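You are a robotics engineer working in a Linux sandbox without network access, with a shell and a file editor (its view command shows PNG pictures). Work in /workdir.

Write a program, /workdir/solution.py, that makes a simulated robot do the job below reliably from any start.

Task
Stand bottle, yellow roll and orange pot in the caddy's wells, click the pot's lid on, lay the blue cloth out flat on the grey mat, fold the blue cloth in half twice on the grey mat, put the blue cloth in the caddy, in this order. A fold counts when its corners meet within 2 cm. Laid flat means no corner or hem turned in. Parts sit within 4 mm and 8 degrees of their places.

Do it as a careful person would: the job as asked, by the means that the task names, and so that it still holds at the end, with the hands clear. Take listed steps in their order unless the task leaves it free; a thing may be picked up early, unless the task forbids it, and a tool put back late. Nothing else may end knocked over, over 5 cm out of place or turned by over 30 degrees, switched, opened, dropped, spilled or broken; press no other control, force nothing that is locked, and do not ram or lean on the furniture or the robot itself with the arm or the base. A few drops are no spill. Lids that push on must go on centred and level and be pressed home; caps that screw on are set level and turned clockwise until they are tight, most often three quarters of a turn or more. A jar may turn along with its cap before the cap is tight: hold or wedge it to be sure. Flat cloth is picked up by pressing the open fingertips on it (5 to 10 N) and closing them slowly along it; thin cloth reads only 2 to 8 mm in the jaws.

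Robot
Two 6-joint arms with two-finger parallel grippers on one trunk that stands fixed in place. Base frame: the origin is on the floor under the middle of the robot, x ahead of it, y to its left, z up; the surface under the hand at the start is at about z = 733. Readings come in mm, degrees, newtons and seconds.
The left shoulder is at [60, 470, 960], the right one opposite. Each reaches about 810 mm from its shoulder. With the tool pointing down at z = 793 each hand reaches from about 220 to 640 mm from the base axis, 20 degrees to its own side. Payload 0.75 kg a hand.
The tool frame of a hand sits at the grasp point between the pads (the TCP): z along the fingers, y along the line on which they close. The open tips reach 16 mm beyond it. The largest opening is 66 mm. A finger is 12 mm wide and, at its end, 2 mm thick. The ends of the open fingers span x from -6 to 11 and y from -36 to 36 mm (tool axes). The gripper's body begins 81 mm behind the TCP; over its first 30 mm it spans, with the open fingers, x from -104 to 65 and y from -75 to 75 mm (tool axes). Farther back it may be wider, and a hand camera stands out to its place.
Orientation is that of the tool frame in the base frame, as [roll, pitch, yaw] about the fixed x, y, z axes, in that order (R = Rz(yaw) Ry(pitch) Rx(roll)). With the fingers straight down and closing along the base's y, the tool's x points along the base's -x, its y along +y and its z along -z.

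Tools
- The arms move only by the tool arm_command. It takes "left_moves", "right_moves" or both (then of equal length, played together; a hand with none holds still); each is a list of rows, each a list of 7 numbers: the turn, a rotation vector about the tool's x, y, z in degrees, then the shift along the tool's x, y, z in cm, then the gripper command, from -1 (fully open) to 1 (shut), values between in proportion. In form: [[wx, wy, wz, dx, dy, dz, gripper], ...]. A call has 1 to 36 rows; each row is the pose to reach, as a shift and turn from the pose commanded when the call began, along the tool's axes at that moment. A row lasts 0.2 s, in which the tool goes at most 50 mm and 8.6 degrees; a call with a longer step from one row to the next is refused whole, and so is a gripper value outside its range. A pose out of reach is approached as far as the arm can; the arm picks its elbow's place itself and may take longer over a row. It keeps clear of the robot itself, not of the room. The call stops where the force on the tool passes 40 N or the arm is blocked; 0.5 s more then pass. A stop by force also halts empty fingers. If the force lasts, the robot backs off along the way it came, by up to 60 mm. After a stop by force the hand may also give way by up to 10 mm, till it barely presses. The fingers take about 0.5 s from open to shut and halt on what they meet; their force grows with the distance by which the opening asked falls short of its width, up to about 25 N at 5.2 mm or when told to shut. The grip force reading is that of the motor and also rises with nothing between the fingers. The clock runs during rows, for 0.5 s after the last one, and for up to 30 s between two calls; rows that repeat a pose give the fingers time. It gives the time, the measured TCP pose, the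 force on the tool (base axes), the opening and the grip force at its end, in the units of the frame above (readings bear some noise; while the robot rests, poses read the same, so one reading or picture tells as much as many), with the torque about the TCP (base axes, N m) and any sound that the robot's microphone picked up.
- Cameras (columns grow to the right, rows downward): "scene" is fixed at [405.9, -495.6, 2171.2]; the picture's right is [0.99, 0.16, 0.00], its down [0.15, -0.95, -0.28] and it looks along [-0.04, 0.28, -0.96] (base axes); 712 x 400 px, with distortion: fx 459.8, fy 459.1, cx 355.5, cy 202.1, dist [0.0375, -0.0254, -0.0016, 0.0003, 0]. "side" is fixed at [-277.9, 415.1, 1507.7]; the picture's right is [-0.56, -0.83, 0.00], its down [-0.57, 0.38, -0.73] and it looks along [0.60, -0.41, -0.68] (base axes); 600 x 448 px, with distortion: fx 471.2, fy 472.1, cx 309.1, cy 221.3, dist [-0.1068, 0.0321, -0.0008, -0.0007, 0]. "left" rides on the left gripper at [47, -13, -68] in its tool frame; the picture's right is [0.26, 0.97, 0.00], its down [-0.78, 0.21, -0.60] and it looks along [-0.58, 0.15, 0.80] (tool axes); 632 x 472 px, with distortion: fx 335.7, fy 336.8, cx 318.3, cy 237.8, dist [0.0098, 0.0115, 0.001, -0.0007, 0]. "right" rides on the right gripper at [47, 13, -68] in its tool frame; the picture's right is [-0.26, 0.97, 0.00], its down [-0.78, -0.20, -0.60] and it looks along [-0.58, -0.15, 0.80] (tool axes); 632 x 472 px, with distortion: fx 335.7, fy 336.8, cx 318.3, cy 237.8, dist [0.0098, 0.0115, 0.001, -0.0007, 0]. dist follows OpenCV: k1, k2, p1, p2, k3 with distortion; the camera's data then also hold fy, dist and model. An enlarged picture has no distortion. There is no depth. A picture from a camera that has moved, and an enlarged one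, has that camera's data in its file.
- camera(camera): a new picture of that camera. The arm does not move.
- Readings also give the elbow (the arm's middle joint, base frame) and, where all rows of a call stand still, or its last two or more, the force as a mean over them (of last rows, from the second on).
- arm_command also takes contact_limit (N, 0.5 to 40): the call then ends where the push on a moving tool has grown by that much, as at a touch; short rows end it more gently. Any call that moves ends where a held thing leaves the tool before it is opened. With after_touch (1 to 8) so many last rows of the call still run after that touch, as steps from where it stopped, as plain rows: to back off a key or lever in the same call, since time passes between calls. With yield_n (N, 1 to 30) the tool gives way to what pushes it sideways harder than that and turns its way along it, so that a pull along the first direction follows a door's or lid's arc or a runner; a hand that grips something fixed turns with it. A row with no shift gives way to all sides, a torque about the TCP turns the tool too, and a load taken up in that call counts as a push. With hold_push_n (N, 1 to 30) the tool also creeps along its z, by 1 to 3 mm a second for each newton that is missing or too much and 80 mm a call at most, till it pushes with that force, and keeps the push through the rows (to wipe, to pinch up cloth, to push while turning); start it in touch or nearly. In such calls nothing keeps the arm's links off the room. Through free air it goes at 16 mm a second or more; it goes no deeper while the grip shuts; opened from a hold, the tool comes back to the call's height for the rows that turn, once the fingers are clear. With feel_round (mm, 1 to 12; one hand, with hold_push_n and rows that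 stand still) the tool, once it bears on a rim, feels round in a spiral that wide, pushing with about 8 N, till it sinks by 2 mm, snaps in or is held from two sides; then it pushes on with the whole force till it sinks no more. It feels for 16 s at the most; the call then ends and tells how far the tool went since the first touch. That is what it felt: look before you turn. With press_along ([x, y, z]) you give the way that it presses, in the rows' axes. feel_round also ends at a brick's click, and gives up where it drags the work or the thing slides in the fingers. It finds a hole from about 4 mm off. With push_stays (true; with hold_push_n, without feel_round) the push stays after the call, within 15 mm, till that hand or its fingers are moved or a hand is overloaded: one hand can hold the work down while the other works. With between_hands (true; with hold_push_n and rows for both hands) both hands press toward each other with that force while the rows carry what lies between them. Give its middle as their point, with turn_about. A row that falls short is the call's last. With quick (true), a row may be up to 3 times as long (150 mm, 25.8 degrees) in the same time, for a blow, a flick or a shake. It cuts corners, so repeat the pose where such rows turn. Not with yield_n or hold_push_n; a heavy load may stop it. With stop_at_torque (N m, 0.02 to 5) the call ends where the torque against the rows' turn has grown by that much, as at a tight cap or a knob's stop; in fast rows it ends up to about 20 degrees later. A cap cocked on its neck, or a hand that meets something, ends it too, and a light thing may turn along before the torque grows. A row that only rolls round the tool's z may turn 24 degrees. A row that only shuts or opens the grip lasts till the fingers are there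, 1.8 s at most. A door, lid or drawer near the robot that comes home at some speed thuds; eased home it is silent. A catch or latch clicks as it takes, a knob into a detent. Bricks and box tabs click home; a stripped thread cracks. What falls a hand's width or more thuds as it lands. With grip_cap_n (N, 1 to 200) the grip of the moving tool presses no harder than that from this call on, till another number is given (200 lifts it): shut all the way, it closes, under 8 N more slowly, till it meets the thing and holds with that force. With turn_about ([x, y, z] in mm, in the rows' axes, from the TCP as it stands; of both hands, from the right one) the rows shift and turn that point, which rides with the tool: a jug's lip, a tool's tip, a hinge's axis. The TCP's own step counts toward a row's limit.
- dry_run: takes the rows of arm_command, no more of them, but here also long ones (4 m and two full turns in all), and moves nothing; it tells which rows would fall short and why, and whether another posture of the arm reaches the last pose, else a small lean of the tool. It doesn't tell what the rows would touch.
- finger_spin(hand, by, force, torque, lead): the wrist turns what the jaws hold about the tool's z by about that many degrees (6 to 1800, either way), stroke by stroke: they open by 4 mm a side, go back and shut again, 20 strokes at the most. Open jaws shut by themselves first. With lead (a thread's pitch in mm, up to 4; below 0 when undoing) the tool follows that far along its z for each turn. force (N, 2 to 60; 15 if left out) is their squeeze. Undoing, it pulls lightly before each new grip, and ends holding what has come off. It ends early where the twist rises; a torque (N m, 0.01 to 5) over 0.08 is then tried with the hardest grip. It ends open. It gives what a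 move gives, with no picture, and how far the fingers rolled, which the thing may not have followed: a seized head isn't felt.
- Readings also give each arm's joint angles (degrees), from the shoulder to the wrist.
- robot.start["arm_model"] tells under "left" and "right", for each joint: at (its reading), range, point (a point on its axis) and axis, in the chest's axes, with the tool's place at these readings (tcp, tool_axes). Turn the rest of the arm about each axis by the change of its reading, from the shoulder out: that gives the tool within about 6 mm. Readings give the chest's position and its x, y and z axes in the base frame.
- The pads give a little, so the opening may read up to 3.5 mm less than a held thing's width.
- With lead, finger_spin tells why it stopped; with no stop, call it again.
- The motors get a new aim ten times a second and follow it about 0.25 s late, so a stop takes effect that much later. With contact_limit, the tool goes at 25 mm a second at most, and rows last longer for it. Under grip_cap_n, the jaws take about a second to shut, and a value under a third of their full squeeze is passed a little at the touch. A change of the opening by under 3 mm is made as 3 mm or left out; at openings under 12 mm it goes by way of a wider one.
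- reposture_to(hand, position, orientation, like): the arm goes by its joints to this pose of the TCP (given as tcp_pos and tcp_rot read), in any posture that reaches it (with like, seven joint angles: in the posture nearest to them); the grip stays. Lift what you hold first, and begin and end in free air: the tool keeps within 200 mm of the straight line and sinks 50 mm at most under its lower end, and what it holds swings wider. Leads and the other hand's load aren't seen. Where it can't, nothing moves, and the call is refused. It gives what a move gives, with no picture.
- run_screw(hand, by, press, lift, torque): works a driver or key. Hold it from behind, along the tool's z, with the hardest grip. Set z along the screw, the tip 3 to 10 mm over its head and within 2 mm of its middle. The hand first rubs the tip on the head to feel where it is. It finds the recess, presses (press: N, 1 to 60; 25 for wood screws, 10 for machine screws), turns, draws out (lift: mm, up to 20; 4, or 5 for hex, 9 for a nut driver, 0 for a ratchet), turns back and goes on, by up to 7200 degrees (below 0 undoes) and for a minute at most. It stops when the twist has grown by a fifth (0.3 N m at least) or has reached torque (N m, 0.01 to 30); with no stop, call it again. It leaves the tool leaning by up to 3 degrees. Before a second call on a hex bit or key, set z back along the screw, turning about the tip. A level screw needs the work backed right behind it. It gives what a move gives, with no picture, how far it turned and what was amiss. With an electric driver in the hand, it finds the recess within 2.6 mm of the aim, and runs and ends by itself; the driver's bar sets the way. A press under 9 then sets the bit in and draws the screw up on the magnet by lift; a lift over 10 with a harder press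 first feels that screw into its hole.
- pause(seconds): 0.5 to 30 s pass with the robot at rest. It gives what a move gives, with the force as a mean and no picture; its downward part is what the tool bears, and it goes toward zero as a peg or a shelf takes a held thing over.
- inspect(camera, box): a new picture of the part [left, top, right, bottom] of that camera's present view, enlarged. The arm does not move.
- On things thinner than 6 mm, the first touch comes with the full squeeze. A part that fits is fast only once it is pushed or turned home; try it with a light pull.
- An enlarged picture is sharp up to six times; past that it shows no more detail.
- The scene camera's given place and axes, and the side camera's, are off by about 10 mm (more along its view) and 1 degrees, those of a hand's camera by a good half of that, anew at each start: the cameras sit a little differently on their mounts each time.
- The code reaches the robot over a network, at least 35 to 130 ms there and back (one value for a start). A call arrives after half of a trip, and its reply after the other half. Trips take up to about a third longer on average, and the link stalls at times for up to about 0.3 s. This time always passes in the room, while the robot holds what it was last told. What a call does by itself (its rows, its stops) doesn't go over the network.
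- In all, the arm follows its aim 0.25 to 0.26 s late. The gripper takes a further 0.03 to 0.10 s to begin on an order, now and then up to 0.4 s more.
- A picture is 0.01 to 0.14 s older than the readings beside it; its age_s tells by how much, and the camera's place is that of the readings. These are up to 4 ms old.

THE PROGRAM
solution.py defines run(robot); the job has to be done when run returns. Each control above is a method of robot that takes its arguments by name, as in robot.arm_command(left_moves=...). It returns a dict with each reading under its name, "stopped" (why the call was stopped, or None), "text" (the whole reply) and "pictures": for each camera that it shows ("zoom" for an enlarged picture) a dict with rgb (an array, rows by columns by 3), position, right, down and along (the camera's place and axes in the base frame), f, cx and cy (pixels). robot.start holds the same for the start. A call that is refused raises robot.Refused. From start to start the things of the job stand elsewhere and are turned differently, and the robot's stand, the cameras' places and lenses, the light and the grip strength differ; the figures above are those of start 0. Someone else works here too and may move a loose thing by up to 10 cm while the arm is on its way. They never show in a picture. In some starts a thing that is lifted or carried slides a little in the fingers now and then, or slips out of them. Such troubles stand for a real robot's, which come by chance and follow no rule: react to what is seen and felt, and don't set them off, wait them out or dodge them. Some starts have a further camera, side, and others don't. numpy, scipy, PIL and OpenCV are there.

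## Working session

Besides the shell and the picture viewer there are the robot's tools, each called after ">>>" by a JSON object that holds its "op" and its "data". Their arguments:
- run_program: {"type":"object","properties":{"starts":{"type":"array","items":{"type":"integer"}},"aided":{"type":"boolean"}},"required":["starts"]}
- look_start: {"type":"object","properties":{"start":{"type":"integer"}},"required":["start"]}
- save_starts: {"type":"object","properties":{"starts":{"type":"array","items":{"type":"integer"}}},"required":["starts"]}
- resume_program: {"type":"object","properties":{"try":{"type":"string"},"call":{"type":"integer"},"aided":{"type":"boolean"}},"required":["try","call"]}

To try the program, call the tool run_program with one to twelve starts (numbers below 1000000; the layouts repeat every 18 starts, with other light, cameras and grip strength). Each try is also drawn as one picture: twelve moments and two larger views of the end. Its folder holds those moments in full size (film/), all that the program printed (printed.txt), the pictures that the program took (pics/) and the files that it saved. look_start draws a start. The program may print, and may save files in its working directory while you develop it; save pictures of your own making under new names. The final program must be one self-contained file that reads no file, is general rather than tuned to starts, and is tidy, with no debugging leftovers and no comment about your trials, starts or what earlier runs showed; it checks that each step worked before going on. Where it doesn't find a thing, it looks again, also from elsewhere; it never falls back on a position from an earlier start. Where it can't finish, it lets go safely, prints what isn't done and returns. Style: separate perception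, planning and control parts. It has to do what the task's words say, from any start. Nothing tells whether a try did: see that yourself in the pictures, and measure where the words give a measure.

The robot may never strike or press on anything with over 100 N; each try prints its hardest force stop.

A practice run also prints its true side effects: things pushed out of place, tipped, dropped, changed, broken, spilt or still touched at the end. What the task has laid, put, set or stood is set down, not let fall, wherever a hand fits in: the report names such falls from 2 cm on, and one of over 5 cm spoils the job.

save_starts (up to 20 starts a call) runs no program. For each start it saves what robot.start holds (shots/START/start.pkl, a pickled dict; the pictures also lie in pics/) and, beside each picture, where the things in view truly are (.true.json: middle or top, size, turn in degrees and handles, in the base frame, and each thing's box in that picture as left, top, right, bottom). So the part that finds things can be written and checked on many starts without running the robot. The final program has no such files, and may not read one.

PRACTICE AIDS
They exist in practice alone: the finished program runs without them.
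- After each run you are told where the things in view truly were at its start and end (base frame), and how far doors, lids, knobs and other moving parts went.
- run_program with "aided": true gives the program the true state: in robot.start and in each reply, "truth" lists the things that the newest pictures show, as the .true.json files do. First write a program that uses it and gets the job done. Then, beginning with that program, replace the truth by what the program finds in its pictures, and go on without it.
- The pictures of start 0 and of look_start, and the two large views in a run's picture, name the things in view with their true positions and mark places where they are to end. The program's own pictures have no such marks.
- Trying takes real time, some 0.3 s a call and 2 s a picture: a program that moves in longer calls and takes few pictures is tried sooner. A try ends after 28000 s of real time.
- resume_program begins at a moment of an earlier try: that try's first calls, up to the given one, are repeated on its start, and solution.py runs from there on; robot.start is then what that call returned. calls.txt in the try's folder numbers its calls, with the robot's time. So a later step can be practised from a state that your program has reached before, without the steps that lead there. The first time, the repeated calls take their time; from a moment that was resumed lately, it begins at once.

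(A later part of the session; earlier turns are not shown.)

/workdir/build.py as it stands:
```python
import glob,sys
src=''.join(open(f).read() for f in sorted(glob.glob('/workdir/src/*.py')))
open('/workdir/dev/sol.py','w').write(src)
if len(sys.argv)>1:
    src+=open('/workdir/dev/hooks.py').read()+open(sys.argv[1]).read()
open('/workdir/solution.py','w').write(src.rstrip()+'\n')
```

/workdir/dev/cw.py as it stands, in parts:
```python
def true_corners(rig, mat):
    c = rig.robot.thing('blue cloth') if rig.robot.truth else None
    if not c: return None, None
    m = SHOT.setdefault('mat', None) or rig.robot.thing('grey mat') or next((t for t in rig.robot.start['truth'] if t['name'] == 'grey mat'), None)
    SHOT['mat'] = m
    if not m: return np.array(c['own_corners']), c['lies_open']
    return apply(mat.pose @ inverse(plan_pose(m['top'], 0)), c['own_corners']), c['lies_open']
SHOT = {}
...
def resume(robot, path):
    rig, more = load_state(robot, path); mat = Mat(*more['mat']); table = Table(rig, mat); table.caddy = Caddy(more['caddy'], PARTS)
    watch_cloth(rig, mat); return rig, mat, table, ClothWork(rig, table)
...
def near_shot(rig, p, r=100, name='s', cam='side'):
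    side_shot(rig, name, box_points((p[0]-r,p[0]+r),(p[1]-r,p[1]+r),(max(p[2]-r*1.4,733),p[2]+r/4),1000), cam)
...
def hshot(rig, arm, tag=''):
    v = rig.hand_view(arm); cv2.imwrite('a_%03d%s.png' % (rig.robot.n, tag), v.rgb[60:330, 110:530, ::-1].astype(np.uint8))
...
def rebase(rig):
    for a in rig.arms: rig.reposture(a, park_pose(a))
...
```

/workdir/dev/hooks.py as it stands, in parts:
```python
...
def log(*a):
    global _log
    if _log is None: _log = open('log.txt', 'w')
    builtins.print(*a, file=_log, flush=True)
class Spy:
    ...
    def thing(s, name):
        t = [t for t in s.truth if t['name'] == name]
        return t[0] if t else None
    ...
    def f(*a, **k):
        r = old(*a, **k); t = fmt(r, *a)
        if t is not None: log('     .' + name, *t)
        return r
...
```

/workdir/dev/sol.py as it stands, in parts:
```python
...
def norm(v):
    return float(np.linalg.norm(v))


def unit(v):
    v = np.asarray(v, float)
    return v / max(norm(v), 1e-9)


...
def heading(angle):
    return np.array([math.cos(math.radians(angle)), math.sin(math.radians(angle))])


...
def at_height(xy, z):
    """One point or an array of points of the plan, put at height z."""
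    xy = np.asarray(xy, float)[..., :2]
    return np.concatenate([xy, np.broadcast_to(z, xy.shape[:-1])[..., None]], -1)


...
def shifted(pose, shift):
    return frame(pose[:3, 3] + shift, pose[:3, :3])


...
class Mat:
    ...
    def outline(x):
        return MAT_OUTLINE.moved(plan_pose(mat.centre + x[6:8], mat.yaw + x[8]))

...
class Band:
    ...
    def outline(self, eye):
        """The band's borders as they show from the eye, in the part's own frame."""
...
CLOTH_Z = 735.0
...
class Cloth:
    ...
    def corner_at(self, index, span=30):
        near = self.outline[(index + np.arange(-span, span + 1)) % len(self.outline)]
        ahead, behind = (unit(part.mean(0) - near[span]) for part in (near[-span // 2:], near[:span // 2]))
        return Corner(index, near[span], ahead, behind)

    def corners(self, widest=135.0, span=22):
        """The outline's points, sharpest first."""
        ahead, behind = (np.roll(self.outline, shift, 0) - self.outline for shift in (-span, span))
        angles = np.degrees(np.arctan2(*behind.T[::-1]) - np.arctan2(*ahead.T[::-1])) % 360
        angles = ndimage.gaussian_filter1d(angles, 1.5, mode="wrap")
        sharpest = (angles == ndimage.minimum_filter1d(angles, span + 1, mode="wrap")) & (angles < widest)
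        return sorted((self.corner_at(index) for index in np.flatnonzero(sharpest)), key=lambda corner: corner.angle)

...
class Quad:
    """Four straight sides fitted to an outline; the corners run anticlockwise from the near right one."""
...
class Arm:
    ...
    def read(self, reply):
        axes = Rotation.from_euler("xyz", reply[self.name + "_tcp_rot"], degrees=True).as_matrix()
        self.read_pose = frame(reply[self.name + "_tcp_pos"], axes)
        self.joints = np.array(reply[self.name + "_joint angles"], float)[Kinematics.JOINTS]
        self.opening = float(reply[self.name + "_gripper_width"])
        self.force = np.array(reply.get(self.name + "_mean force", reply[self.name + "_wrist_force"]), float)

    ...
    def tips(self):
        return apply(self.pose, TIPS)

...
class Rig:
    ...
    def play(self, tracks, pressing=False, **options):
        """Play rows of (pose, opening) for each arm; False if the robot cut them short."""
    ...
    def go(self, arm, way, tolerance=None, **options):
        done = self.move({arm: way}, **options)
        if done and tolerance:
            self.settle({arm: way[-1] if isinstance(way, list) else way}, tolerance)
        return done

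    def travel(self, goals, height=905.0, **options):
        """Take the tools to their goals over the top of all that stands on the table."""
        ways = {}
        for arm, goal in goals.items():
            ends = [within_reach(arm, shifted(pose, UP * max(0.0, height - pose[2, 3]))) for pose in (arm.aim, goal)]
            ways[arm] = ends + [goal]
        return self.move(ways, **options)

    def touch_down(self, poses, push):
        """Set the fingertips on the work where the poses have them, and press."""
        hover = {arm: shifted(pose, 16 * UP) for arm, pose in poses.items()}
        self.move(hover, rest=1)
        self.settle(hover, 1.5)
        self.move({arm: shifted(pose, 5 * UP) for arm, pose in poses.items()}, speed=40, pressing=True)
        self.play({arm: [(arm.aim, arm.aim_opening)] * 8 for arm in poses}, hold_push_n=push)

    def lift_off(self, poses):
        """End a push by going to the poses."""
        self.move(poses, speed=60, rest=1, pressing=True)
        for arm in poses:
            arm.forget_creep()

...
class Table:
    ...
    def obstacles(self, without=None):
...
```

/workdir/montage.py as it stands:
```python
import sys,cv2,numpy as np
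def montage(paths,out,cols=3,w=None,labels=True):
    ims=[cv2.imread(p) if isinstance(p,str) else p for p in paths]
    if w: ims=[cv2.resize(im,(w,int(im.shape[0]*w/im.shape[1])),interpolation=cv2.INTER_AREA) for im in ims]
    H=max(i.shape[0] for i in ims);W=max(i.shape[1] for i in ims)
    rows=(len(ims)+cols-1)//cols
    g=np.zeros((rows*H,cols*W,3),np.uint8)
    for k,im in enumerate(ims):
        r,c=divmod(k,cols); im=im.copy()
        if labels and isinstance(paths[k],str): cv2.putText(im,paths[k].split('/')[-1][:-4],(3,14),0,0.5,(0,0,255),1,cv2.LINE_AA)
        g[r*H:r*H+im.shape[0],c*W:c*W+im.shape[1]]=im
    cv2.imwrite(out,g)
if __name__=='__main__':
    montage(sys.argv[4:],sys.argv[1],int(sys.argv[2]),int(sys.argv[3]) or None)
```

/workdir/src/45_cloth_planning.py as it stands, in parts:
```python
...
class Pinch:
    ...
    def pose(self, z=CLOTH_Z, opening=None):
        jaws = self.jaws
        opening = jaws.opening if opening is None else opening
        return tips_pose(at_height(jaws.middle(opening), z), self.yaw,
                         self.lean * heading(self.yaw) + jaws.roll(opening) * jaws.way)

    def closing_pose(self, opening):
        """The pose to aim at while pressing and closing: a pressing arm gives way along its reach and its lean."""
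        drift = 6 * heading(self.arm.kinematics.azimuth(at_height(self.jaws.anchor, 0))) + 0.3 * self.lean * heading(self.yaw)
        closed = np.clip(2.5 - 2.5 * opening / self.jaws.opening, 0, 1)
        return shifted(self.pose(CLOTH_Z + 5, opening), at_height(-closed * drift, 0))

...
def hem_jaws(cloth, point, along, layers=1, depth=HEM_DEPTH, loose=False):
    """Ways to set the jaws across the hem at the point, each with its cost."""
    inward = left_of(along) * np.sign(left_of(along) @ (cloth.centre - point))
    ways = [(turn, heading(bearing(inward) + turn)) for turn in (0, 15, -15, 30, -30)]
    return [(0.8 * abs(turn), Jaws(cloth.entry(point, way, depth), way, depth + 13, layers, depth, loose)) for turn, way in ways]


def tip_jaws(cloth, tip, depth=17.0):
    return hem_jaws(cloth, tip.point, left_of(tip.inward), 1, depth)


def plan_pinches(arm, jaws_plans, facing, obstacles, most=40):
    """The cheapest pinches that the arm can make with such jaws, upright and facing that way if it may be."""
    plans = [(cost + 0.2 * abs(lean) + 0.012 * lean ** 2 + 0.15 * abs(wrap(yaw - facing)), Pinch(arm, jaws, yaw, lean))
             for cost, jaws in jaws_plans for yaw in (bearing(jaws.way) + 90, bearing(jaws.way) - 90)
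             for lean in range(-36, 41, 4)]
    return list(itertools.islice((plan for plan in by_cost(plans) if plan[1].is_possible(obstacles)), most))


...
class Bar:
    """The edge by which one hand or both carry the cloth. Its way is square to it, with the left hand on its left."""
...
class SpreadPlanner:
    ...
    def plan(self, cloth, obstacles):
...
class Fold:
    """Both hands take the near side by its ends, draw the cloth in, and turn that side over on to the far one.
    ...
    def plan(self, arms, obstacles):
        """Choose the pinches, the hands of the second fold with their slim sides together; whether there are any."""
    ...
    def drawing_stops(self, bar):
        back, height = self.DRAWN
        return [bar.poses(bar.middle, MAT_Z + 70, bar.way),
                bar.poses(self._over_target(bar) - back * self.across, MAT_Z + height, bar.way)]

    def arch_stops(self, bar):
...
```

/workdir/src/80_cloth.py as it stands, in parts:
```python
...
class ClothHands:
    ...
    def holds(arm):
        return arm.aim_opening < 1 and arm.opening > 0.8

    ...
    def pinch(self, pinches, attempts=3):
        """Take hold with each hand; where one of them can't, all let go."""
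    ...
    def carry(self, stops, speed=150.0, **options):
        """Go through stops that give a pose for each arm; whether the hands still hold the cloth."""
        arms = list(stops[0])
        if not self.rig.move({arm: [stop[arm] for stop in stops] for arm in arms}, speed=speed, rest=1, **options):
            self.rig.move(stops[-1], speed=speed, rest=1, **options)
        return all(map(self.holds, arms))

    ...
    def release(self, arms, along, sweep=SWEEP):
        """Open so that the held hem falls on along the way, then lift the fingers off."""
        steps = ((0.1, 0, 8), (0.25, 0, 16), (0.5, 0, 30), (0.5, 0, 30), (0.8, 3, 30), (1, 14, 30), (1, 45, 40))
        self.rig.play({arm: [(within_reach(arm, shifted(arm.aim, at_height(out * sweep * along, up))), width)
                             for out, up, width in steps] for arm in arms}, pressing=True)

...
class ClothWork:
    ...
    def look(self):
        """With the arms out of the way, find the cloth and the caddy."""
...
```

```bash
cd /workdir; cat dev/hooks.py; cat dev/e53.py; cat dev/e55.py | head -n 40; grep -n -E "text|LOST|_pinch" runs/071_start24/log.txt | sed -n '7,22p' | cut -c1-170
```

```text
import pickle, time, os, builtins
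np.set_printoptions(precision=1, suppress=True, linewidth=170)
_log = None
def log(*a):
    global _log
    if _log is None: _log = open('log.txt', 'w')
    builtins.print(*a, file=_log, flush=True)
class Spy:
    def __init__(s, robot, start=None):
        s._r = robot; s.start = start or robot.start; s.Refused = robot.Refused; s.truth = robot.start.get('truth'); s.n = 0; s.t0 = time.time(); s.rec = []
    def __getattr__(s, name):
        f = getattr(s._r, name)
        def g(**k):
            r = f(**k); s.n += 1; s.last = r; s.rec.append((name, k, {a: b for a, b in r.items() if a not in ('pictures', 'truth')}))
            if r.get('truth'): s.truth = r['truth']
            pass
            extra = [l for l in r['text'].splitlines() if name not in ('camera', 'inspect', 'dry_run') and not l.startswith(('time', 'left_', 'right_', 'chest', 'left joints', 'right joints', 'stops so far'))]
            if extra: log('   [text]', s.n, extra)
            return r
        return g
    def thing(s, name):
        t = [t for t in s.truth if t['name'] == name]
        return t[0] if t else None
def save_state(rig, name='state', **more):
    robot, rig.robot = rig.robot, None
    st = dict(arms=[(a.kinematics.joint_offsets, a.kinematics.base_offset, a.mount, a.command, a.aim_opening, a.aim, a.drive, a.bias) for a in rig.arms],
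              fixed={k: v.pose for k, v in rig.fixed_views.items()}, start=robot.start, n=robot.n, more=more)
    rig.robot = robot
    pickle.dump(st, open(name + '.pkl', 'wb')); log('saved', name, 'at call', robot.n, 'real', round(time.time() - robot.t0))
def load_state(robot, path):
    st = pickle.load(open(path, 'rb')); now = robot.start
    spy = Spy(robot, st['start']); spy.n = st['n']; rig = Rig(spy)
    for a, v in zip(rig.arms, st['arms']):
        a.kinematics.joint_offsets, a.kinematics.base_offset, a.mount, a.command, a.aim_opening, a.aim, a.drive, a.bias = v
    for k in list(rig.fixed_views):
        if k in st['fixed']: rig.fixed_views[k].pose = st['fixed'][k]
        else: del rig.fixed_views[k]
    rig.pause(0.5)
    return rig, st['more']
def save_view(view, name):
    cv2.imwrite(name + '.png', view.rgb[..., ::-1].astype(np.uint8))
    pickle.dump({k: v for k, v in view.__dict__.items() if k in ('focal', 'centre', 'distortion', 'pose', 'size', 'hidden')}, open(name + '.view', 'wb'))
def corners(rig, mat):
    """true cloth corners in the program's frame"""
    rig.close_up(at_height(np.array([[230,-300],[720,-300],[720,480],[230,480.]]),733))
    c = rig.robot.thing('blue cloth'); m = [t for t in rig.robot.start['truth'] if t['name'] == 'grey mat'][0]
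    return apply(mat.pose @ inverse(plan_pose(m['top'], 0)), c['own_corners']), c['lies_open']
def reach_pose(arm, p, closing, slack=15, prefer=None):
    best = None
    for yaw in (closing - 90, closing + 90):
        for lean in range(0, 46, 3):
            for sg in (1,):
                T = hand_pose(p, yaw, sg * lean * heading(yaw))
                if arm.kinematics.reaches(T, slack):
                    cost = lean + 0.1 * abs(wrap(yaw - (arm.kinematics.azimuth(p) if prefer is None else prefer)))
                    if best is None or cost < best[0]: best = (cost, T)
def air_pose(arm, p, yaw=None, least=0, slack=15):
    az = arm.kinematics.azimuth(p)
    for lean in range(least, 100, 2):
        T = hand_pose(p, az if yaw is None else yaw, lean * heading(az))
        if arm.kinematics.reaches(T, slack): return T
    raise Failure('no air pose %s' % p)
def tip_pose(T):
    return shifted(T, -TIP_REACH * T[:3, 2])
def st(arm): return (arm.name, 'tip', apply(arm.pose, [0, 0, 16]), 'F', arm.force, 'open', arm.opening)
def pinch(rig, spots, opening=40, depth=9, rows=6, tag=None):
    Ts = {}
    for a, (p, closing) in spots.items():
        T = reach_pose(a, at_height(p, 749), closing); Ts[a] = tip_pose(frame(at_height(p, 733), T[:3, :3]))
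    rig.move({a: [shifted(a.aim, UP * max(0, 830 - a.aim[2, 3])), shifted(T, UP * 90), shifted(T, UP * 22)] for a, T in Ts.items()}, opening=opening)
    rig.settle({a: shifted(T, UP * 22) for a, T in Ts.items()}, 1.5)
    rig.move({a: shifted(a.aim, -UP * (22 + depth)) for a, T in Ts.items()}, speed=50)
    for a in Ts:
        log('  pressed', st(a), 'want', spots[a][0], 'lean', norm(yaw_and_lean(Ts[a])[1]))
        if tag: save_view(rig.hand_view(a), tag + '0' + a.name)
    rig.set_opening(list(Ts), 0, rows=rows)
    rig.move({a: shifted(T, UP * 40) for a, T in Ts.items()}, speed=80)
    for a in Ts:
        log('  lifted', st(a))
        if tag: save_view(rig.hand_view(a), tag + '1' + a.name)
    return Ts
def down_pose(arm, p, yaw=None, slack=15):
    az = arm.kinematics.azimuth(p)
    for lean in range(0, 100, 2):
        T = tip_pose(hand_pose(p, az if yaw is None else yaw, lean * heading(az)))
        if arm.kinematics.reaches(T, slack): return T
    raise Failure('no pose %s' % p)
def shot(rig, mat, name, pad=30):
    save_view(rig.close_up(np.concatenate([mat.corners + d for d in at_height(rectangle(pad, pad), 0)])), name)
def trace(rig, save=True):
    """log prints and fits, and save every hand view"""
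    g = globals(); g['print'] = lambda *a: log(rig.robot.n, *a)
    old = rig.hand_view
    def hv(arm):
        v = old(arm)
        if save: save_view(v, 'h%03d' % rig.robot.n)
        return v
    rig.hand_view = hv
def wrap_log(owner, name, fmt):
    g = globals(); old = g[name] if owner is None else getattr(owner, name)
    def f(*a, **k):
        r = old(*a, **k); t = fmt(r, *a)
        if t is not None: log('     .' + name, *t)
        return r
    if owner is None: g[name] = f
    else: setattr(owner, name, f)
exec(open('/workdir/dev/cw.py').read())
def run(robot):
    rig,mat,table,work=resume(robot,'/workdir/runs/071_start27/heap0.pkl'); rebase(rig)
    q=Quad(work.look()); k=q.blunt.argmax(); c=q.corners[k]; inward=unit(q.corners.mean(0)-c); b=q.blunt[k]
    arm=rig.right if k<2 else rig.left
    jaws=Jaws(c+(2*b+6)*inward,inward,66,1,0)
    p=plan_pinches(arm,[(0,jaws)],0,table.obstacles())[0][1]; log('lean',p.lean,p.yaw)
    jaws.roll=lambda w:-min(6,math.degrees(2.5/(w+2)))
    rig.travel({arm:p.pose(CLOTH_Z+40,0)},height=880,opening=0)
    rig.touch_down({arm:p.pose(CLOTH_Z,0)},5.0)
    rig.play({arm:[(p.pose(CLOTH_Z+5,w),w) for w in np.linspace(0,48,13)[1:]]},hold_push_n=5.0); hshot(rig,arm)
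    jaws.roll=lambda w:1.0
    rig.play({arm:[(p.pose(CLOTH_Z+5,48),48)]*5},hold_push_n=10.0,push_stays=True); near_shot(rig,at_height(c+30*inward,735),70,'s')
    rig.pause(30); rig.pause(30); near_shot(rig,at_height(c+30*inward,735),70,'s')
    rig.lift_off({arm:p.pose(CLOTH_Z+40,48)}); hshot(rig,arm)
    work.look(); near_shot(rig,at_height(c+30*inward,735),70,'s')
    rig.pause(30); work.look()
exec(open('/workdir/dev/cw.py').read())
def run(robot):
    rig,mat,table,work=resume(robot,'/workdir/runs/071_start27/heap0.pkl'); rebase(rig); ob=table.obstacles(); H=work.hands
    q=Quad(work.look()); cl=q.cloth
    cs={rig.left:q.corners[3],rig.right:q.corners[0]}; ins={a:unit(q.corners.mean(0)-c) for a,c in cs.items()}
    ps=[plan_pinches(a,[(0,Jaws(cs[a]+16*ins[a],ins[a],29,1,16))],0,ob)[0][1] for a in rig.arms]
    H.pinch(ps)
    rig.move({p.arm:[shifted(p.pose(CLOTH_Z+z,0),at_height(d*ins[p.arm],0)) for d,z in ((25,32),(50,20),(62,8))] for p in ps},speed=60,pressing=True)
    steps = ((0.1, 0, 8), (0.25, 0, 16), (0.5, 0, 30), (0.5, 0, 30), (0.8, 3, 30), (1, 14, 30), (1, 45, 40))
    rig.play({a:[(shifted(a.aim,at_height(o*20*ins[a],u)),w) for o,u,w in steps] for a in rig.arms},pressing=True)
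    q2=Quad(work.look()); near_shot(rig,at_height(cs[rig.left]+30*ins[rig.left],735),70,'s')
    a=rig.left; spot=q2.corners[3]+(q2.blunt[3]+4)*ins[a]
    T=tips_pose(at_height(spot,CLOTH_Z),bearing(ins[a])+90,np.zeros(2))
    rig.travel({a:shifted(T,40*UP)},height=880,opening=0); rig.touch_down({a:T},8.0); rig.pause(2); rig.lift_off({a:shifted(T,40*UP)})
    q2=Quad(work.look()); near_shot(rig,at_height(cs[rig.left]+30*ins[rig.left],735),70,'s')
    P=SpreadPlanner(rig.arms,mat); P.cloth,P.obstacles=q2.cloth,ob
    lay=P._flat_lay(14,0,True); al=unit(q2.corners[2]-q2.corners[1])
    lay.by(P._pair(lay,(q2.corners[1]+45*al,q2.corners[2]),lambda end,along:hem_jaws(q2.cloth,end+17*along,along))[1])
    H.lay(lay,ob); work.look()
19:   [text] 421 ['stopped in row 5 (right hand): the force on the tool passed its limit at 40 N (the readings are from after the stop); the commanded pose is now the mea
20:   [text] 422 ['stopped in row 4 (right hand): the force on the tool passed its limit at 40 N (the readings are from after the stop); the commanded pose is now the mea
22:   [text] 423 ['stopped in row 3 (right hand): the force on the tool passed its limit at 40 N (the readings are from after the stop); the commanded pose is now the mea
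23:   [text] 424 ['stopped in row 11 (right hand): the force on the tool passed its limit at 45 N (the readings are from after the stop); the commanded pose is now the me
26:     ._pinch l0 y-70 l0 -> 1.9 [-4.  1. 13.] r0 y110 l12 -> 8.8 [-1.  6. 17.]
27:   [text] 440 ['stopped in row 5 (right hand): the arm was blocked; the commanded pose is now the measured one']
28:   [text] 441 ['stopped in row 4 (right hand): the force on the tool passed its limit at 40 N (the readings are from after the stop); the commanded pose is now the mea
29:   [text] 442 ['stopped in row 6 (right hand): the held thing left the tool; the commanded pose is now the measured one']
31:     .carry LOST 1.9 0.0
34:     ._pinch l0 y-90 l4 -> 2.2 [-2.  0. 10.] r0 y70 l4 -> 7.4 [ 5. -4.  6.]
35:   [text] 458 ['stopped in row 5 (right hand): the held thing left the tool; the commanded pose is now the measured one']
36:   [text] 459 ['stopped in row 4 (left hand): the held thing left the tool; the commanded pose is now the measured one']
37:     .carry LOST 0.0 0.3
39:     .carry LOST 0.0 0.5
42:     ._pinch l0 y-70 l0 -> 2.9 [-1.  1. 12.] r0 y110 l0 -> 2.2 [-0.  2. 12.]
43:   [text] 477 ['stopped in row 5 (right hand): the force on the tool passed its limit at 43 N (the readings are from after the stop); the commanded pose is now the mea
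```

```bash
cd /workdir; cat > dev/e60.py <<'E'
exec(open('/workdir/dev/cw.py').read())
def run(robot):
    rig,mat,table,work=resume(robot,'/workdir/runs/078_start36/flat0.pkl'); rebase(rig); ob=table.obstacles(); H=work.hands
    cl=work.look(); C=true_corners(rig,mat)[0]; c=C[2,:2]; a=rig.right
    near_shot(rig,C[2],45,'s'); near_shot(rig,C[2],45,'t','scene')
    def show(tag):
        rig.robot.camera(camera='scene'); t=rig.robot.thing('blue cloth'); log(tag,t and t['own_corners'][2],'tips',a.tips.round(),'F',a.force,'w',a.opening); return t and t['own_corners'][2][2]>732.5
    al=unit(C[1,:2]-c)
    for name,d in (('near',(-1,0,0)),('up',(0,0,1))):
        cl=work.look(); cs=cl.corner_at(np.linalg.norm(cl.outline-c,axis=1).argmin()); pt=cl.outline[(cs.index+60)%len(cl.outline)]
        p=plan_pinches(a,hem_jaws(cl,pt,unit(pt-cs.point),1,20),180,ob)[0][1]
        if not H.pinch([p]): continue
        base=shifted(p.pose(CLOTH_Z+8,0),at_height(c-p.jaws.anchor,0)); r=norm(c-p.jaws.anchor); rig.go(a,base,speed=60,pressing=True); show('over')
        for k in range(-10,70,7):
            rig.go(a,shifted(base,(r+k)*np.array(d,float)),speed=40,pressing=True,rest=1)
            if show('%s %d'%(name,k)): break
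            if not H.holds(a): break
        else: pass
        hshot(rig,a); rig.go(a,base,speed=60,pressing=True); H.release([a],np.array([0,0.]))
        if show('after'): break
    work.look()
E
python3 build.py dev/e60.py
```

```text
(no output)
```

>>> {"op": "resume_program", "data": {"try": "078_start36", "call": 553, "aided": true}}

```text
start 36: the program ran to its end; ended at 763 s after 94 calls; force stops 3, the hardest at 45 N; side effects: none; picture: runs/079_start36/film.png
truly, at the start (base frame, mm): caddy middle [440.0, -356.0, 745.0], turned -39.0 degrees; small cleaner bottle middle [367.0, 453.0, 782.0], turned 39.0 degrees; bag roll middle [440.0, 281.0, 772.0], turned -80.0 degrees; shard pot middle [304.0, 262.0, 760.0], turned 79.0 degrees; shard pot lid middle [317.0, 370.0, 743.0], turned 5.0 degrees; blue cloth middle [590.0, 281.0, 747.0], its own corners [[586.0, 360.0, 731.0], [590.0, 276.0, 731.0], [605.0, 131.0, 734.0], [511.0, 255.0, 731.0]], 25% lying open; grey mat top [425.0, 29.0, 733.0], turned -90.0 degrees; caddy top [418.0, -383.0, 734.0], turned -39.0 degrees
truly, at the end (base frame, mm): caddy middle [441.0, -355.0, 745.0], turned -39.0 degrees; small cleaner bottle middle [447.0, -234.0, 786.0], turned -74.0 degrees; bag roll middle [562.0, -327.0, 776.0], turned 11.0 degrees; shard pot middle [506.0, -283.0, 764.0], turned -136.0 degrees; shard pot lid middle [506.0, -283.0, 801.0], turned -144.0 degrees; blue cloth middle [308.0, -32.0, 740.0], its own corners [[477.0, 40.0, 734.0], [342.0, -134.0, 751.0], [286.0, -103.0, 730.0], [372.0, 15.0, 745.0]], 48% lying open; grey mat top [425.0, 29.0, 733.0], turned -90.0 degrees; caddy top [419.0, -383.0, 734.0], turned -39.0 degrees; blue tablet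 carton middle [218.0, -555.0, 738.0], turned 3.0 degrees
truly, parts that move: white order box left lid wing turns from 90 (shut) to 0 (open) degrees: 0 at the start, 0 to 0 on the way, 0 at the end
```

```bash
cd /workdir; d=$(ls -d runs/079*); cut -c1-150 $d/log.txt; ls $d | grep ^a_
```

```text
LOOK 529 0.69 spread 0.69 diam 368
LOOK 534 0.69 spread 0.69 diam 368
     ._pinch r1 y168 l0 -> 1.8 [ 1. -3. 13.]
over [286.0, -103.0, 730.0] tips [296. -98. 746.] F [ 1.8  2.2 -1.3] w 1.8
near -10 [286.0, -103.0, 730.0] tips [238. -99. 746.] F [ 2.2  2.5 -1.5] w 1.8
near -3 [286.0, -103.0, 730.0] tips [231. -99. 746.] F [ 1.2  1.6 -2. ] w 1.8
near 4 [286.0, -103.0, 730.0] tips [226. -98. 746.] F [ 2.3  2.2 -1.6] w 1.8
near 11 [286.0, -103.0, 730.0] tips [225. -99. 746.] F [ 3.   2.3 -1.5] w 1.8
   [text] 552 ["right hand out of reach, approached as far as the arm can: row 1 (row 1: the arm would meet the robot's body; short by 7.0 mm and 0.0 
near 18 [286.0, -103.0, 730.0] tips [225. -99. 746.] F [ 2.9  2.8 -2.2] w 1.8
   [text] 554 ["right hand out of reach, approached as far as the arm can: row 1 (row 1: the arm would meet the robot's body; short by 8.0 mm and 0.0 
near 25 [286.0, -103.0, 730.0] tips [224. -99. 746.] F [ 3.   2.6 -2.4] w 1.8
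   [text] 556 ["right hand out of reach, approached as far as the arm can: row 1 (row 1: the arm would meet the robot's body; short by 9.0 mm and 0.0 
near 32 [286.0, -103.0, 730.0] tips [224. -99. 746.] F [ 3.   2.2 -2.3] w 1.8
   [text] 558 ["right hand out of reach, approached as far as the arm can: row 1 (row 1: the arm would meet the robot's body; short by 10.0 mm and 0.0
near 39 [286.0, -103.0, 730.0] tips [224. -99. 746.] F [ 3.   1.7 -2.6] w 1.8
   [text] 560 ["right hand out of reach, approached as far as the arm can: row 1 (row 1: the arm would meet the robot's body; short by 9.0 mm and 0.0 
near 46 [286.0, -103.0, 730.0] tips [224. -99. 746.] F [ 3.6  1.6 -2.3] w 1.8
   [text] 562 ["right hand out of reach, approached as far as the arm can: row 1 (row 1: the arm would meet the robot's body; short by 9.0 mm and 0.0 
near 53 [286.0, -103.0, 730.0] tips [ 224. -100.  746.] F [ 3.6  1.6 -2.5] w 1.8
   [text] 564 ["right hand out of reach, approached as far as the arm can: row 1 (row 1: the arm would meet the robot's body; short by 8.0 mm and 0.0 
near 60 [286.0, -103.0, 730.0] tips [ 224. -100.  747.] F [ 3.7  0.8 -1.8] w 1.8
   [text] 566 ["right hand out of reach, approached as far as the arm can: row 1 (row 1: the arm would meet the robot's body; short by 10.0 mm and 0.0
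near 67 [286.0, -103.0, 730.0] tips [ 224. -100.  747.] F [ 3.2  1.3 -1.8] w 1.8
after [286.0, -103.0, 730.0] tips [285. -96. 790.] F [ 0.5  0.7 -2.5] w 39.9
LOOK 575 0.62 spread 0.62 diam 326
     ._pinch r1 y145 l0 -> 1.8 [-1. -0. 16.]
over [286.0, -103.0, 730.0] tips [298. -97. 746.] F [0.6 0.6 1.6] w 1.8
up -10 [286.0, -103.0, 730.0] tips [ 296. -100.  797.] F [ 0.3 -1.4 -3. ] w 1.8
up -3 [286.0, -103.0, 730.0] tips [ 296. -100.  803.] F [ 0.2 -1.  -2.1] w 1.8
up 4 [286.0, -103.0, 730.0] tips [ 296. -100.  810.] F [ 0.4  0.1 -1.1] w 1.8
up 11 [286.0, -103.0, 730.0] tips [ 295. -101.  817.] F [ 0.7  0.1 -2.2] w 1.8
up 18 [286.0, -103.0, 730.0] tips [296. -99. 824.] F [-0.8 -0.4 -1.3] w 1.8
up 25 [286.0, -103.0, 730.0] tips [296. -99. 832.] F [-0.2  0.3 -1.4] w 1.8
up 32 [286.0, -103.0, 730.0] tips [ 295. -100.  839.] F [ 0.1 -0.4 -1.1] w 1.8
up 39 [286.0, -103.0, 730.0] tips [ 295. -100.  846.] F [-0.1  0.8 -2.3] w 1.8
up 46 [286.0, -103.0, 730.0] tips [ 294. -100.  852.] F [ 0.4 -0.1 -1.8] w 1.8
up 53 [286.0, -103.0, 730.0] tips [ 294. -100.  859.] F [-0.1 -0.4 -1.7] w 1.8
up 60 [286.0, -103.0, 730.0] tips [ 294. -100.  866.] F [-1.   0.4 -1.7] w 1.8
up 67 [286.0, -103.0, 730.0] tips [ 294. -100.  873.] F [ 0.  -0.1 -1.8] w 1.8
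after [286.0, -103.0, 730.0] tips [296. -99. 788.] F [-1.1  0.1 -2.1] w 39.9
LOOK 617 0.48 spread 0.47 diam 300
a_529.png
a_530s.png
a_530s.view
a_531t.png
a_531t.view
a_534.png
a_568.png
a_575.png
a_610.png
a_617.png
```

```bash
cd /workdir/runs/079*; python3 ../../montage.py ../../pics/m.png 5 330 a_530s.png a_531t.png a_534.png a_610.png a_617.png
```

```text
(no output)
```

View /workdir/pics/m.png

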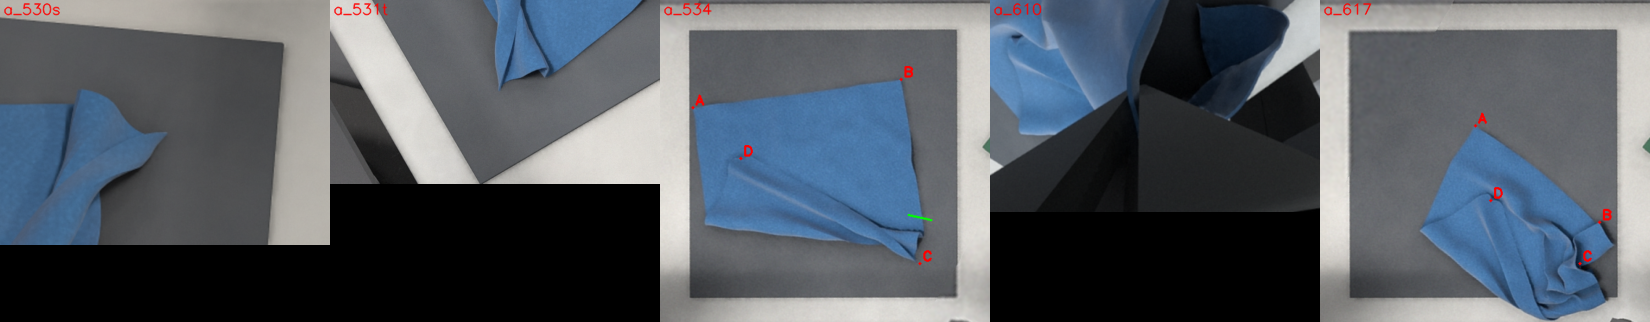

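```bash
cd /workdir; cat > dev/e60.py <<'E'
exec(open('/workdir/dev/cw.py').read())
def run(robot):
    rig,mat,table,work=resume(robot,'/workdir/runs/078_start36/flat0.pkl'); rebase(rig); ob=table.obstacles(); H=work.hands
    cl=work.look(); C=true_corners(rig,mat)[0]; c=C[2,:2]; a=rig.right
    def show(tag):
        rig.robot.camera(camera='scene'); t=rig.robot.thing('blue cloth'); log(tag,t and t['own_corners'][2],'tips',a.tips.round(),'F',a.force,'w',a.opening); return t and t['own_corners'][2][2]>732.5
    al=unit(C[3,:2]-c); pt=c+22*al
    p=plan_pinches(a,hem_jaws(cl,pt,al,1,20)[:1],180,ob)[0][1]
    if not H.pinch([p]): return
    base=shifted(p.pose(CLOTH_Z+8,0),at_height(c-p.jaws.anchor,0)); show('held')
    for name,d in (('right',(0,-1,0)),('near',(-1,0,0)),('up',(0,0,1))):
        rig.go(a,base,speed=60,pressing=True)
        for k in range(20,150,10):
            ok=rig.go(a,shifted(base,k*np.array(d,float)),speed=40,pressing=True,rest=1)
            if norm(a.force)>8 or not ok:
                if show('%s %d'%(name,k)): return
            if not H.holds(a) or not ok or norm(a.force)>20: break
        hshot(rig,a)
        if not H.holds(a): break
    show('end')
E
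python3 build.py dev/e60.py
```

```text
(no output)
```

>>> {"op": "resume_program", "data": {"try": "078_start36", "call": 553, "aided": true}}

```text
start 36: the program ran to its end; ended at 714 s after 39 calls; force stops 0; side effects: sk cloth is still touched; picture: runs/080_start36/film.png
truly, at the start (base frame, mm): caddy middle [440.0, -356.0, 745.0], turned -39.0 degrees; small cleaner bottle middle [367.0, 453.0, 782.0], turned 39.0 degrees; bag roll middle [440.0, 281.0, 772.0], turned -80.0 degrees; shard pot middle [304.0, 262.0, 760.0], turned 79.0 degrees; shard pot lid middle [317.0, 370.0, 743.0], turned 5.0 degrees; blue cloth middle [590.0, 281.0, 747.0], its own corners [[586.0, 360.0, 731.0], [590.0, 276.0, 731.0], [605.0, 131.0, 734.0], [511.0, 255.0, 731.0]], 25% lying open; grey mat top [425.0, 29.0, 733.0], turned -90.0 degrees; caddy top [418.0, -383.0, 734.0], turned -39.0 degrees
truly, at the end (base frame, mm): caddy middle [441.0, -355.0, 745.0], turned -39.0 degrees; small cleaner bottle middle [447.0, -234.0, 786.0], turned -74.0 degrees; bag roll middle [562.0, -327.0, 776.0], turned 11.0 degrees; shard pot middle [506.0, -283.0, 764.0], turned -136.0 degrees; shard pot lid middle [506.0, -283.0, 801.0], turned -144.0 degrees; blue cloth middle [393.0, 27.0, 738.0], its own corners [[489.0, 205.0, 734.0], [540.0, -84.0, 736.0], [283.0, -116.0, 730.0], [420.0, 89.0, 746.0]], 74% lying open; grey mat top [425.0, 29.0, 733.0], turned -90.0 degrees; caddy top [419.0, -383.0, 734.0], turned -39.0 degrees
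```

```bash
cd /workdir; d=$(ls -d runs/080*); cut -c1-130 $d/log.txt; ls $d | grep ^a_
```

```text
LOOK 529 0.69 spread 0.69 diam 368
     ._pinch r1 y59 l0 -> 2.1 [-11.   2.   5.]
held [286.0, -103.0, 730.0] tips [311. -88. 740.] F [ -3.1   4.6 -12.2] w 2.1
right 20 [284.0, -116.0, 730.0] tips [ 298. -107.  750.] F [  3.1  13.9 -14.5] w 1.8
near 20 [284.0, -116.0, 730.0] tips [ 292. -101.  751.] F [ 4.6  6.4 -7.3] w 1.8
near 30 [283.0, -116.0, 730.0] tips [ 287. -103.  752.] F [ 7.6  5.4 -6.9] w 1.8
near 40 [283.0, -116.0, 730.0] tips [ 283. -104.  752.] F [ 8.5  5.2 -7.5] w 1.8
   [text] 551 ["right hand out of reach, approached as far as the arm can: row 1 (row 1: the arm would meet the robot's body; shor
near 50 [283.0, -116.0, 730.0] tips [ 283. -105.  752.] F [ 7.5  5.2 -7.4] w 1.8
up 20 [283.0, -116.0, 730.0] tips [ 287. -102.  757.] F [  4.7  -0.8 -12.5] w 1.8
up 30 [283.0, -116.0, 730.0] tips [ 286. -104.  760.] F [  6.7   1.2 -18.7] w 1.8
up 40 [283.0, -116.0, 730.0] tips [ 285. -107.  761.] F [  8.2   5.4 -23.1] w 1.8
end [283.0, -116.0, 730.0] tips [ 285. -107.  761.] F [  8.2   5.4 -23.1] w 1.8
a_529.png
a_543.png
a_553.png
a_561.png
```

```bash
cd /workdir; cat > dev/e60.py <<'E'
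exec(open('/workdir/dev/cw.py').read())
def run(robot):
    rig,mat,table,work=resume(robot,'/workdir/runs/078_start36/flat0.pkl'); rebase(rig); ob=table.obstacles(); H=work.hands; a=rig.left
    def show(tag):
        rig.robot.camera(camera='scene'); t=rig.robot.thing('blue cloth'); log(tag,t and t['own_corners'][2],'tips',a.tips.round(),'F',a.force,'w',a.opening); return t and t['own_corners'][2][2]>732.5
    for rep in range(2):
        cl=work.look(); tip=cl.corner_at((cl.outline@[.2,1]).argmax()) if rep==0 else cl.corner_at(np.abs(np.linalg.norm(cl.outline-c,axis=1)-170+0).__add__(cl.outline[:,0]*.05).argmin())
        p=plan_pinches(a,tip_jaws(cl,tip,20),-90,ob)[0][1]
        if not H.pinch([p]): return
        base=p.pose(CLOTH_Z+8,0); rig.go(a,base,speed=60,pressing=True); d=at_height(np.array([330,480])-p.jaws.anchor,0)
        for k in np.linspace(0,1,7)[1:]:
            ok=rig.go(a,shifted(base,k*d),speed=60,pressing=True,rest=1); show('%.1f'%k)
            if not H.holds(a) or not ok: break
        c=true_corners(rig,mat)[0][2,:2]
        H.release([a],np.zeros(2))
    work.look(); show('end')
E
python3 build.py dev/e60.py
```

```text
(no output)
```

>>> {"op": "resume_program", "data": {"try": "078_start36", "call": 553, "aided": true}}

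```text
start 36: the program ran to its end; ended at 756 s after 64 calls; force stops 0; side effects: none; picture: runs/081_start36/film.png
truly, at the start (base frame, mm): caddy middle [440.0, -356.0, 745.0], turned -39.0 degrees; small cleaner bottle middle [367.0, 453.0, 782.0], turned 39.0 degrees; bag roll middle [440.0, 281.0, 772.0], turned -80.0 degrees; shard pot middle [304.0, 262.0, 760.0], turned 79.0 degrees; shard pot lid middle [317.0, 370.0, 743.0], turned 5.0 degrees; blue cloth middle [590.0, 281.0, 747.0], its own corners [[586.0, 360.0, 731.0], [590.0, 276.0, 731.0], [605.0, 131.0, 734.0], [511.0, 255.0, 731.0]], 25% lying open; grey mat top [425.0, 29.0, 733.0], turned -90.0 degrees; caddy top [418.0, -383.0, 734.0], turned -39.0 degrees
truly, at the end (base frame, mm): caddy middle [441.0, -355.0, 745.0], turned -39.0 degrees; small cleaner bottle middle [447.0, -234.0, 786.0], turned -74.0 degrees; bag roll middle [562.0, -327.0, 776.0], turned 11.0 degrees; shard pot middle [506.0, -283.0, 764.0], turned -136.0 degrees; shard pot lid middle [506.0, -283.0, 801.0], turned -144.0 degrees; blue cloth middle [378.0, 417.0, 732.0], its own corners [[531.0, 510.0, 694.0], [453.0, 254.0, 733.0], [286.0, 297.0, 731.0], [388.0, 460.0, 744.0]], 56% lying open; grey mat top [425.0, 29.0, 733.0], turned -90.0 degrees; caddy top [419.0, -383.0, 734.0], turned -39.0 degrees; blue tablet carton middle [218.0, -555.0, 738.0], turned 3.0 degrees
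```

```bash
cd /workdir; d=$(ls -d runs/081*); cut -c1-130 $d/log.txt
```

```text
LOOK 529 0.69 spread 0.69 diam 368
     ._pinch l1 y-31 l0 -> 1.5 [-4. -0. 11.]
0.2 [286.0, -103.0, 730.0] tips [469. 239. 744.] F [ 3.5 -1.6 -0.9] w 1.5
0.3 [286.0, -103.0, 730.0] tips [442. 285. 744.] F [ 3.1 -1.3 -2.3] w 1.5
0.5 [286.0, -103.0, 730.0] tips [413. 329. 745.] F [ 2.  -2.7 -2.1] w 1.5
0.7 [286.0, -103.0, 730.0] tips [385. 367. 746.] F [ 1.2 -8.1 -2.7] w 1.5
0.8 [290.0, -76.0, 730.0] tips [357. 408. 746.] F [  0.7 -12.   -2.6] w 1.5
1.0 [294.0, -28.0, 730.0] tips [330. 459. 744.] F [  2.  -11.6  -2.4] w 1.5
LOOK 558 0.52 spread 0.51 diam 322
     ._pinch l1 y-110 l28 -> 2.1 [-2. -5. 18.]
0.2 [294.0, -29.0, 730.0] tips [280. 176. 748.] F [ 2.5 -8.5 -2.2] w 2.1
0.3 [291.0, 20.0, 730.0] tips [288. 230. 751.] F [  1.5 -13.   -2.7] w 2.1
0.5 [290.0, 78.0, 730.0] tips [298. 288. 750.] F [  2.1 -11.7  -3.7] w 2.1
0.7 [291.0, 135.0, 730.0] tips [307. 344. 748.] F [ -1.6 -12.1   1.5] w 2.1
0.8 [295.0, 191.0, 730.0] tips [315. 401. 747.] F [ -2.3 -11.2   0.4] w 2.1
1.0 [286.0, 297.0, 731.0] tips [331. 472. 743.] F [-1.4 -1.1  1. ] w 2.1
LOOK 586 0.56 spread 0.52 diam 298
end [286.0, 297.0, 731.0] tips [147. 218. 995.] F [-1.3  2.7  0.1] w 39.9
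```

```bash
cd /workdir; cat >> dev/cw.py <<'E'
def tipshot(rig, arm, tag=''):
    v = rig.fixed_views['scene']; r = rig.robot.inspect(camera=arm.name, box=[218, 95, 418, 245]); im = r['pictures']['zoom']['rgb'][..., ::-1].astype(np.uint8)
    im = cv2.resize((255*(im/255.)**.7).astype(np.uint8), (400, 300), interpolation=cv2.INTER_AREA); cv2.putText(im, tag, (5, 290), 0, .7, (0, 0, 255), 2); cv2.imwrite('t_%03d.png' % rig.robot.n, im)
E
cat > dev/e61.py <<'E'
exec(open('/workdir/dev/cw.py').read())
def run(robot):
    rig,mat,table,work=resume(robot,'/workdir/runs/078_start40/flat0.pkl'); ob=table.obstacles(); H=work.hands
    q=Quad(work.look()); f=Fold(q,1,1,mat); f.plan(rig.arms,ob); ps=f.pinches
    ps[1].jaws=hem_jaws(q.cloth,q.corners[0]+(0,17),np.array([0,1.]),1,28)[0][1]
    rig.travel({p.arm: p.pose(CLOTH_Z + 40) for p in ps}, height=880, opening=27)
    rig.play({p.arm: [(p.arm.aim, p.jaws.opening)] for p in ps})
    rig.touch_down({p.arm: p.pose() for p in ps}, 8.0)
    def show(tag):
        for p in ps: tipshot(rig,p.arm,'%s %s %.1f'%(p.arm.name[0],tag,p.arm.opening))
        rig.robot.camera(camera='scene'); C=true_corners(rig,mat)[0]
        log(tag,[(C[np.linalg.norm(C[:,:2]-p.jaws.anchor,axis=1).argmin()]-p.arm.tips).round().tolist() for p in ps],[p.arm.tips.round().tolist() for p in ps])
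    for k,(a,b) in enumerate(((1,.45),(.45,.2),(.2,0))):
        rig.play({p.arm:[(p.closing_pose(w),w) for w in np.linspace(a,b,4)[1:]*p.jaws.opening] for p in ps},hold_push_n=8.0,push_stays=True); show('c%d'%k)
    rig.lift_off({p.arm: p.pose(CLOTH_Z + 32, 0) for p in ps}); show('up')
    bar=Bar(ps,ob); H.carry(f.drawing_stops(bar),speed=90); show('drawn')
    H.carry(f.arch_stops(bar),speed=100,pressing=True); show('last')
    base={p.arm:p.arm.aim for p in ps}
    for k,steps in enumerate((((0.1, 0, 8), (0.25, 0, 16)),((0.5, 0, 30), (0.5, 0, 30)),((0.8, 3, 30), (1, 14, 30)))):
        rig.play({a:[(shifted(base[a],at_height(o*20*heading(f.way),u)),w) for o,u,w in steps] for a in rig.arms},pressing=True); show('r%d'%k)
    rig.play({a:[(shifted(base[a],at_height(20*heading(f.way),45)),40)] for a in rig.arms},pressing=True)
    SHOT['folding']=1; work.look()
E
python3 build.py dev/e61.py
```

```text
(no output)
```

>>> {"op": "resume_program", "data": {"try": "078_start40", "call": 487, "aided": true}}

```text
start 40: the program ran to its end; ended at 596 s after 52 calls; force stops 0; side effects: none; picture: runs/082_start40/film.png
truly, at the start (base frame, mm): caddy middle [445.0, -421.0, 745.0], turned 124.0 degrees; small cleaner bottle middle [378.0, 152.0, 782.0], turned -74.0 degrees; bag roll middle [413.0, 332.0, 772.0], turned -99.0 degrees; shard pot middle [305.0, 357.0, 760.0], turned 19.0 degrees; shard pot lid middle [272.0, 181.0, 743.0], turned -93.0 degrees; blue cloth middle [563.0, 232.0, 749.0], its own corners [[578.0, 329.0, 731.0], [577.0, 238.0, 731.0], [502.0, 91.0, 734.0], [646.0, 225.0, 732.0]], 27% lying open; grey mat top [425.0, -71.0, 733.0], turned -90.0 degrees; caddy top [474.0, -402.0, 734.0], turned 124.0 degrees
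truly, at the end (base frame, mm): caddy middle [445.0, -421.0, 745.0], turned 124.0 degrees; small cleaner bottle middle [403.0, -535.0, 786.0], turned -1.0 degrees; bag roll middle [320.0, -411.0, 776.0], turned -117.0 degrees; shard pot middle [360.0, -471.0, 764.0], turned -17.0 degrees; shard pot lid middle [360.0, -471.0, 801.0], turned -71.0 degrees; blue cloth middle [368.0, -132.0, 737.0], its own corners [[454.0, -296.0, 731.0], [501.0, -20.0, 741.0], [295.0, 41.0, 747.0], [432.0, -209.0, 750.0]], 65% lying open; grey mat top [425.0, -71.0, 733.0], turned -90.0 degrees; caddy top [474.0, -401.0, 734.0], turned 124.0 degrees
truly, parts that move: white order box left back ear turns from 90 (shut) to 0 (open) degrees: 0 at the start, 0 to 0 on the way, 0 at the end; white order box left lid wing turns from 90 (shut) to 0 (open) degrees: 0 at the start, 0 to 0 on the way, 0 at the end; white order box left side turns from 90 (shut) to 0 (open) degrees: 0 at the start, 0 to 0 on the way, 0 at the end; white order box left front ear turns from 90 (shut) to 0 (open) degrees: -0 at the start, -0 to -0 on the way, -0 at the end; white order box lid turns from 90 (shut) to 0 (open) degrees: -0 at the start, -0 to -0 on the way, -0 at the end; white order box back wall turns from 90 (shut) to 0 (open) degrees: -0 at the start, -0 to -0 on the way, -0 at the end; white order box lid flap turns from 90 (shut) to 0 (open) degrees: 0 at the start, 0 to 0 on the way, 0 at the end
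```

```bash
cd /workdir; d=$(ls -d runs/082*); cut -c1-230 $d/log.txt; t=($d/t_*.png); python3 montage.py pics/m.png 6 320 $(for i in 0 2 4 6 8 10 1 3 5 7 9 11 12 14 16 13 15 17; do echo ${t[$i]}; done)
```

```text
LOOK 491 0.98 spread 1.01 diam 416 len [296. 288. 295. 294.] skew 2 blunt [2.  2.1 0.3 2. ] wav 3.4 c [ 15. -13.]
c0 [[-3.0, 18.0, 0.0], [-6.0, -11.0, 9.0]] [[304.0, 52.0, 734.0], [315.0, -209.0, 734.0]]
   [text] 503 ['stopped in row 3 (left hand): the held thing left the tool; the commanded pose is now the measured one']
c1 [[3.0, 18.0, -1.0], [-8.0, -11.0, 8.0]] [[309.0, 49.0, 734.0], [320.0, -209.0, 734.0]]
c2 [[3.0, 13.0, -1.0], [-2.0, -15.0, 7.0]] [[310.0, 54.0, 735.0], [326.0, -210.0, 734.0]]
up [[-17.0, 7.0, -13.0], [-2.0, -15.0, 7.0]] [[313.0, 54.0, 749.0], [327.0, -209.0, 751.0]]
     .carry LOST 0.0 2.3
drawn [[-18.0, -29.0, -137.0], [-0.0, -15.0, 7.0]] [[235.0, 62.0, 875.0], [253.0, -199.0, 873.0]]
     .carry LOST 0.0 2.3
last [[-136.0, -15.0, 10.0], [-2.0, -15.0, 7.0]] [[437.0, 59.0, 738.0], [422.0, -199.0, 742.0]]
r0 [[-140.0, -13.0, 9.0], [-3.0, -9.0, 11.0]] [[441.0, 57.0, 739.0], [427.0, -198.0, 742.0]]
r1 [[-146.0, -14.0, 8.0], [8.0, -8.0, 9.0]] [[447.0, 58.0, 739.0], [432.0, -197.0, 741.0]]
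r2 [[-158.0, -12.0, -14.0], [-4.0, -5.0, -3.0]] [[460.0, 56.0, 761.0], [444.0, -200.0, 753.0]]
LOOK 539 0.65 spread 0.65 diam 368 len [140. 279. 242. 311.] skew 20 blunt [1.8 2.1 0.6 4.2] wav 9.8 c [-42. -73.] gaps [280. 373.  92. 215. 201. 285.] [[462, -291, 731], [507, -15, 741], [301, 44, 747], [439, -204, 750]]
```

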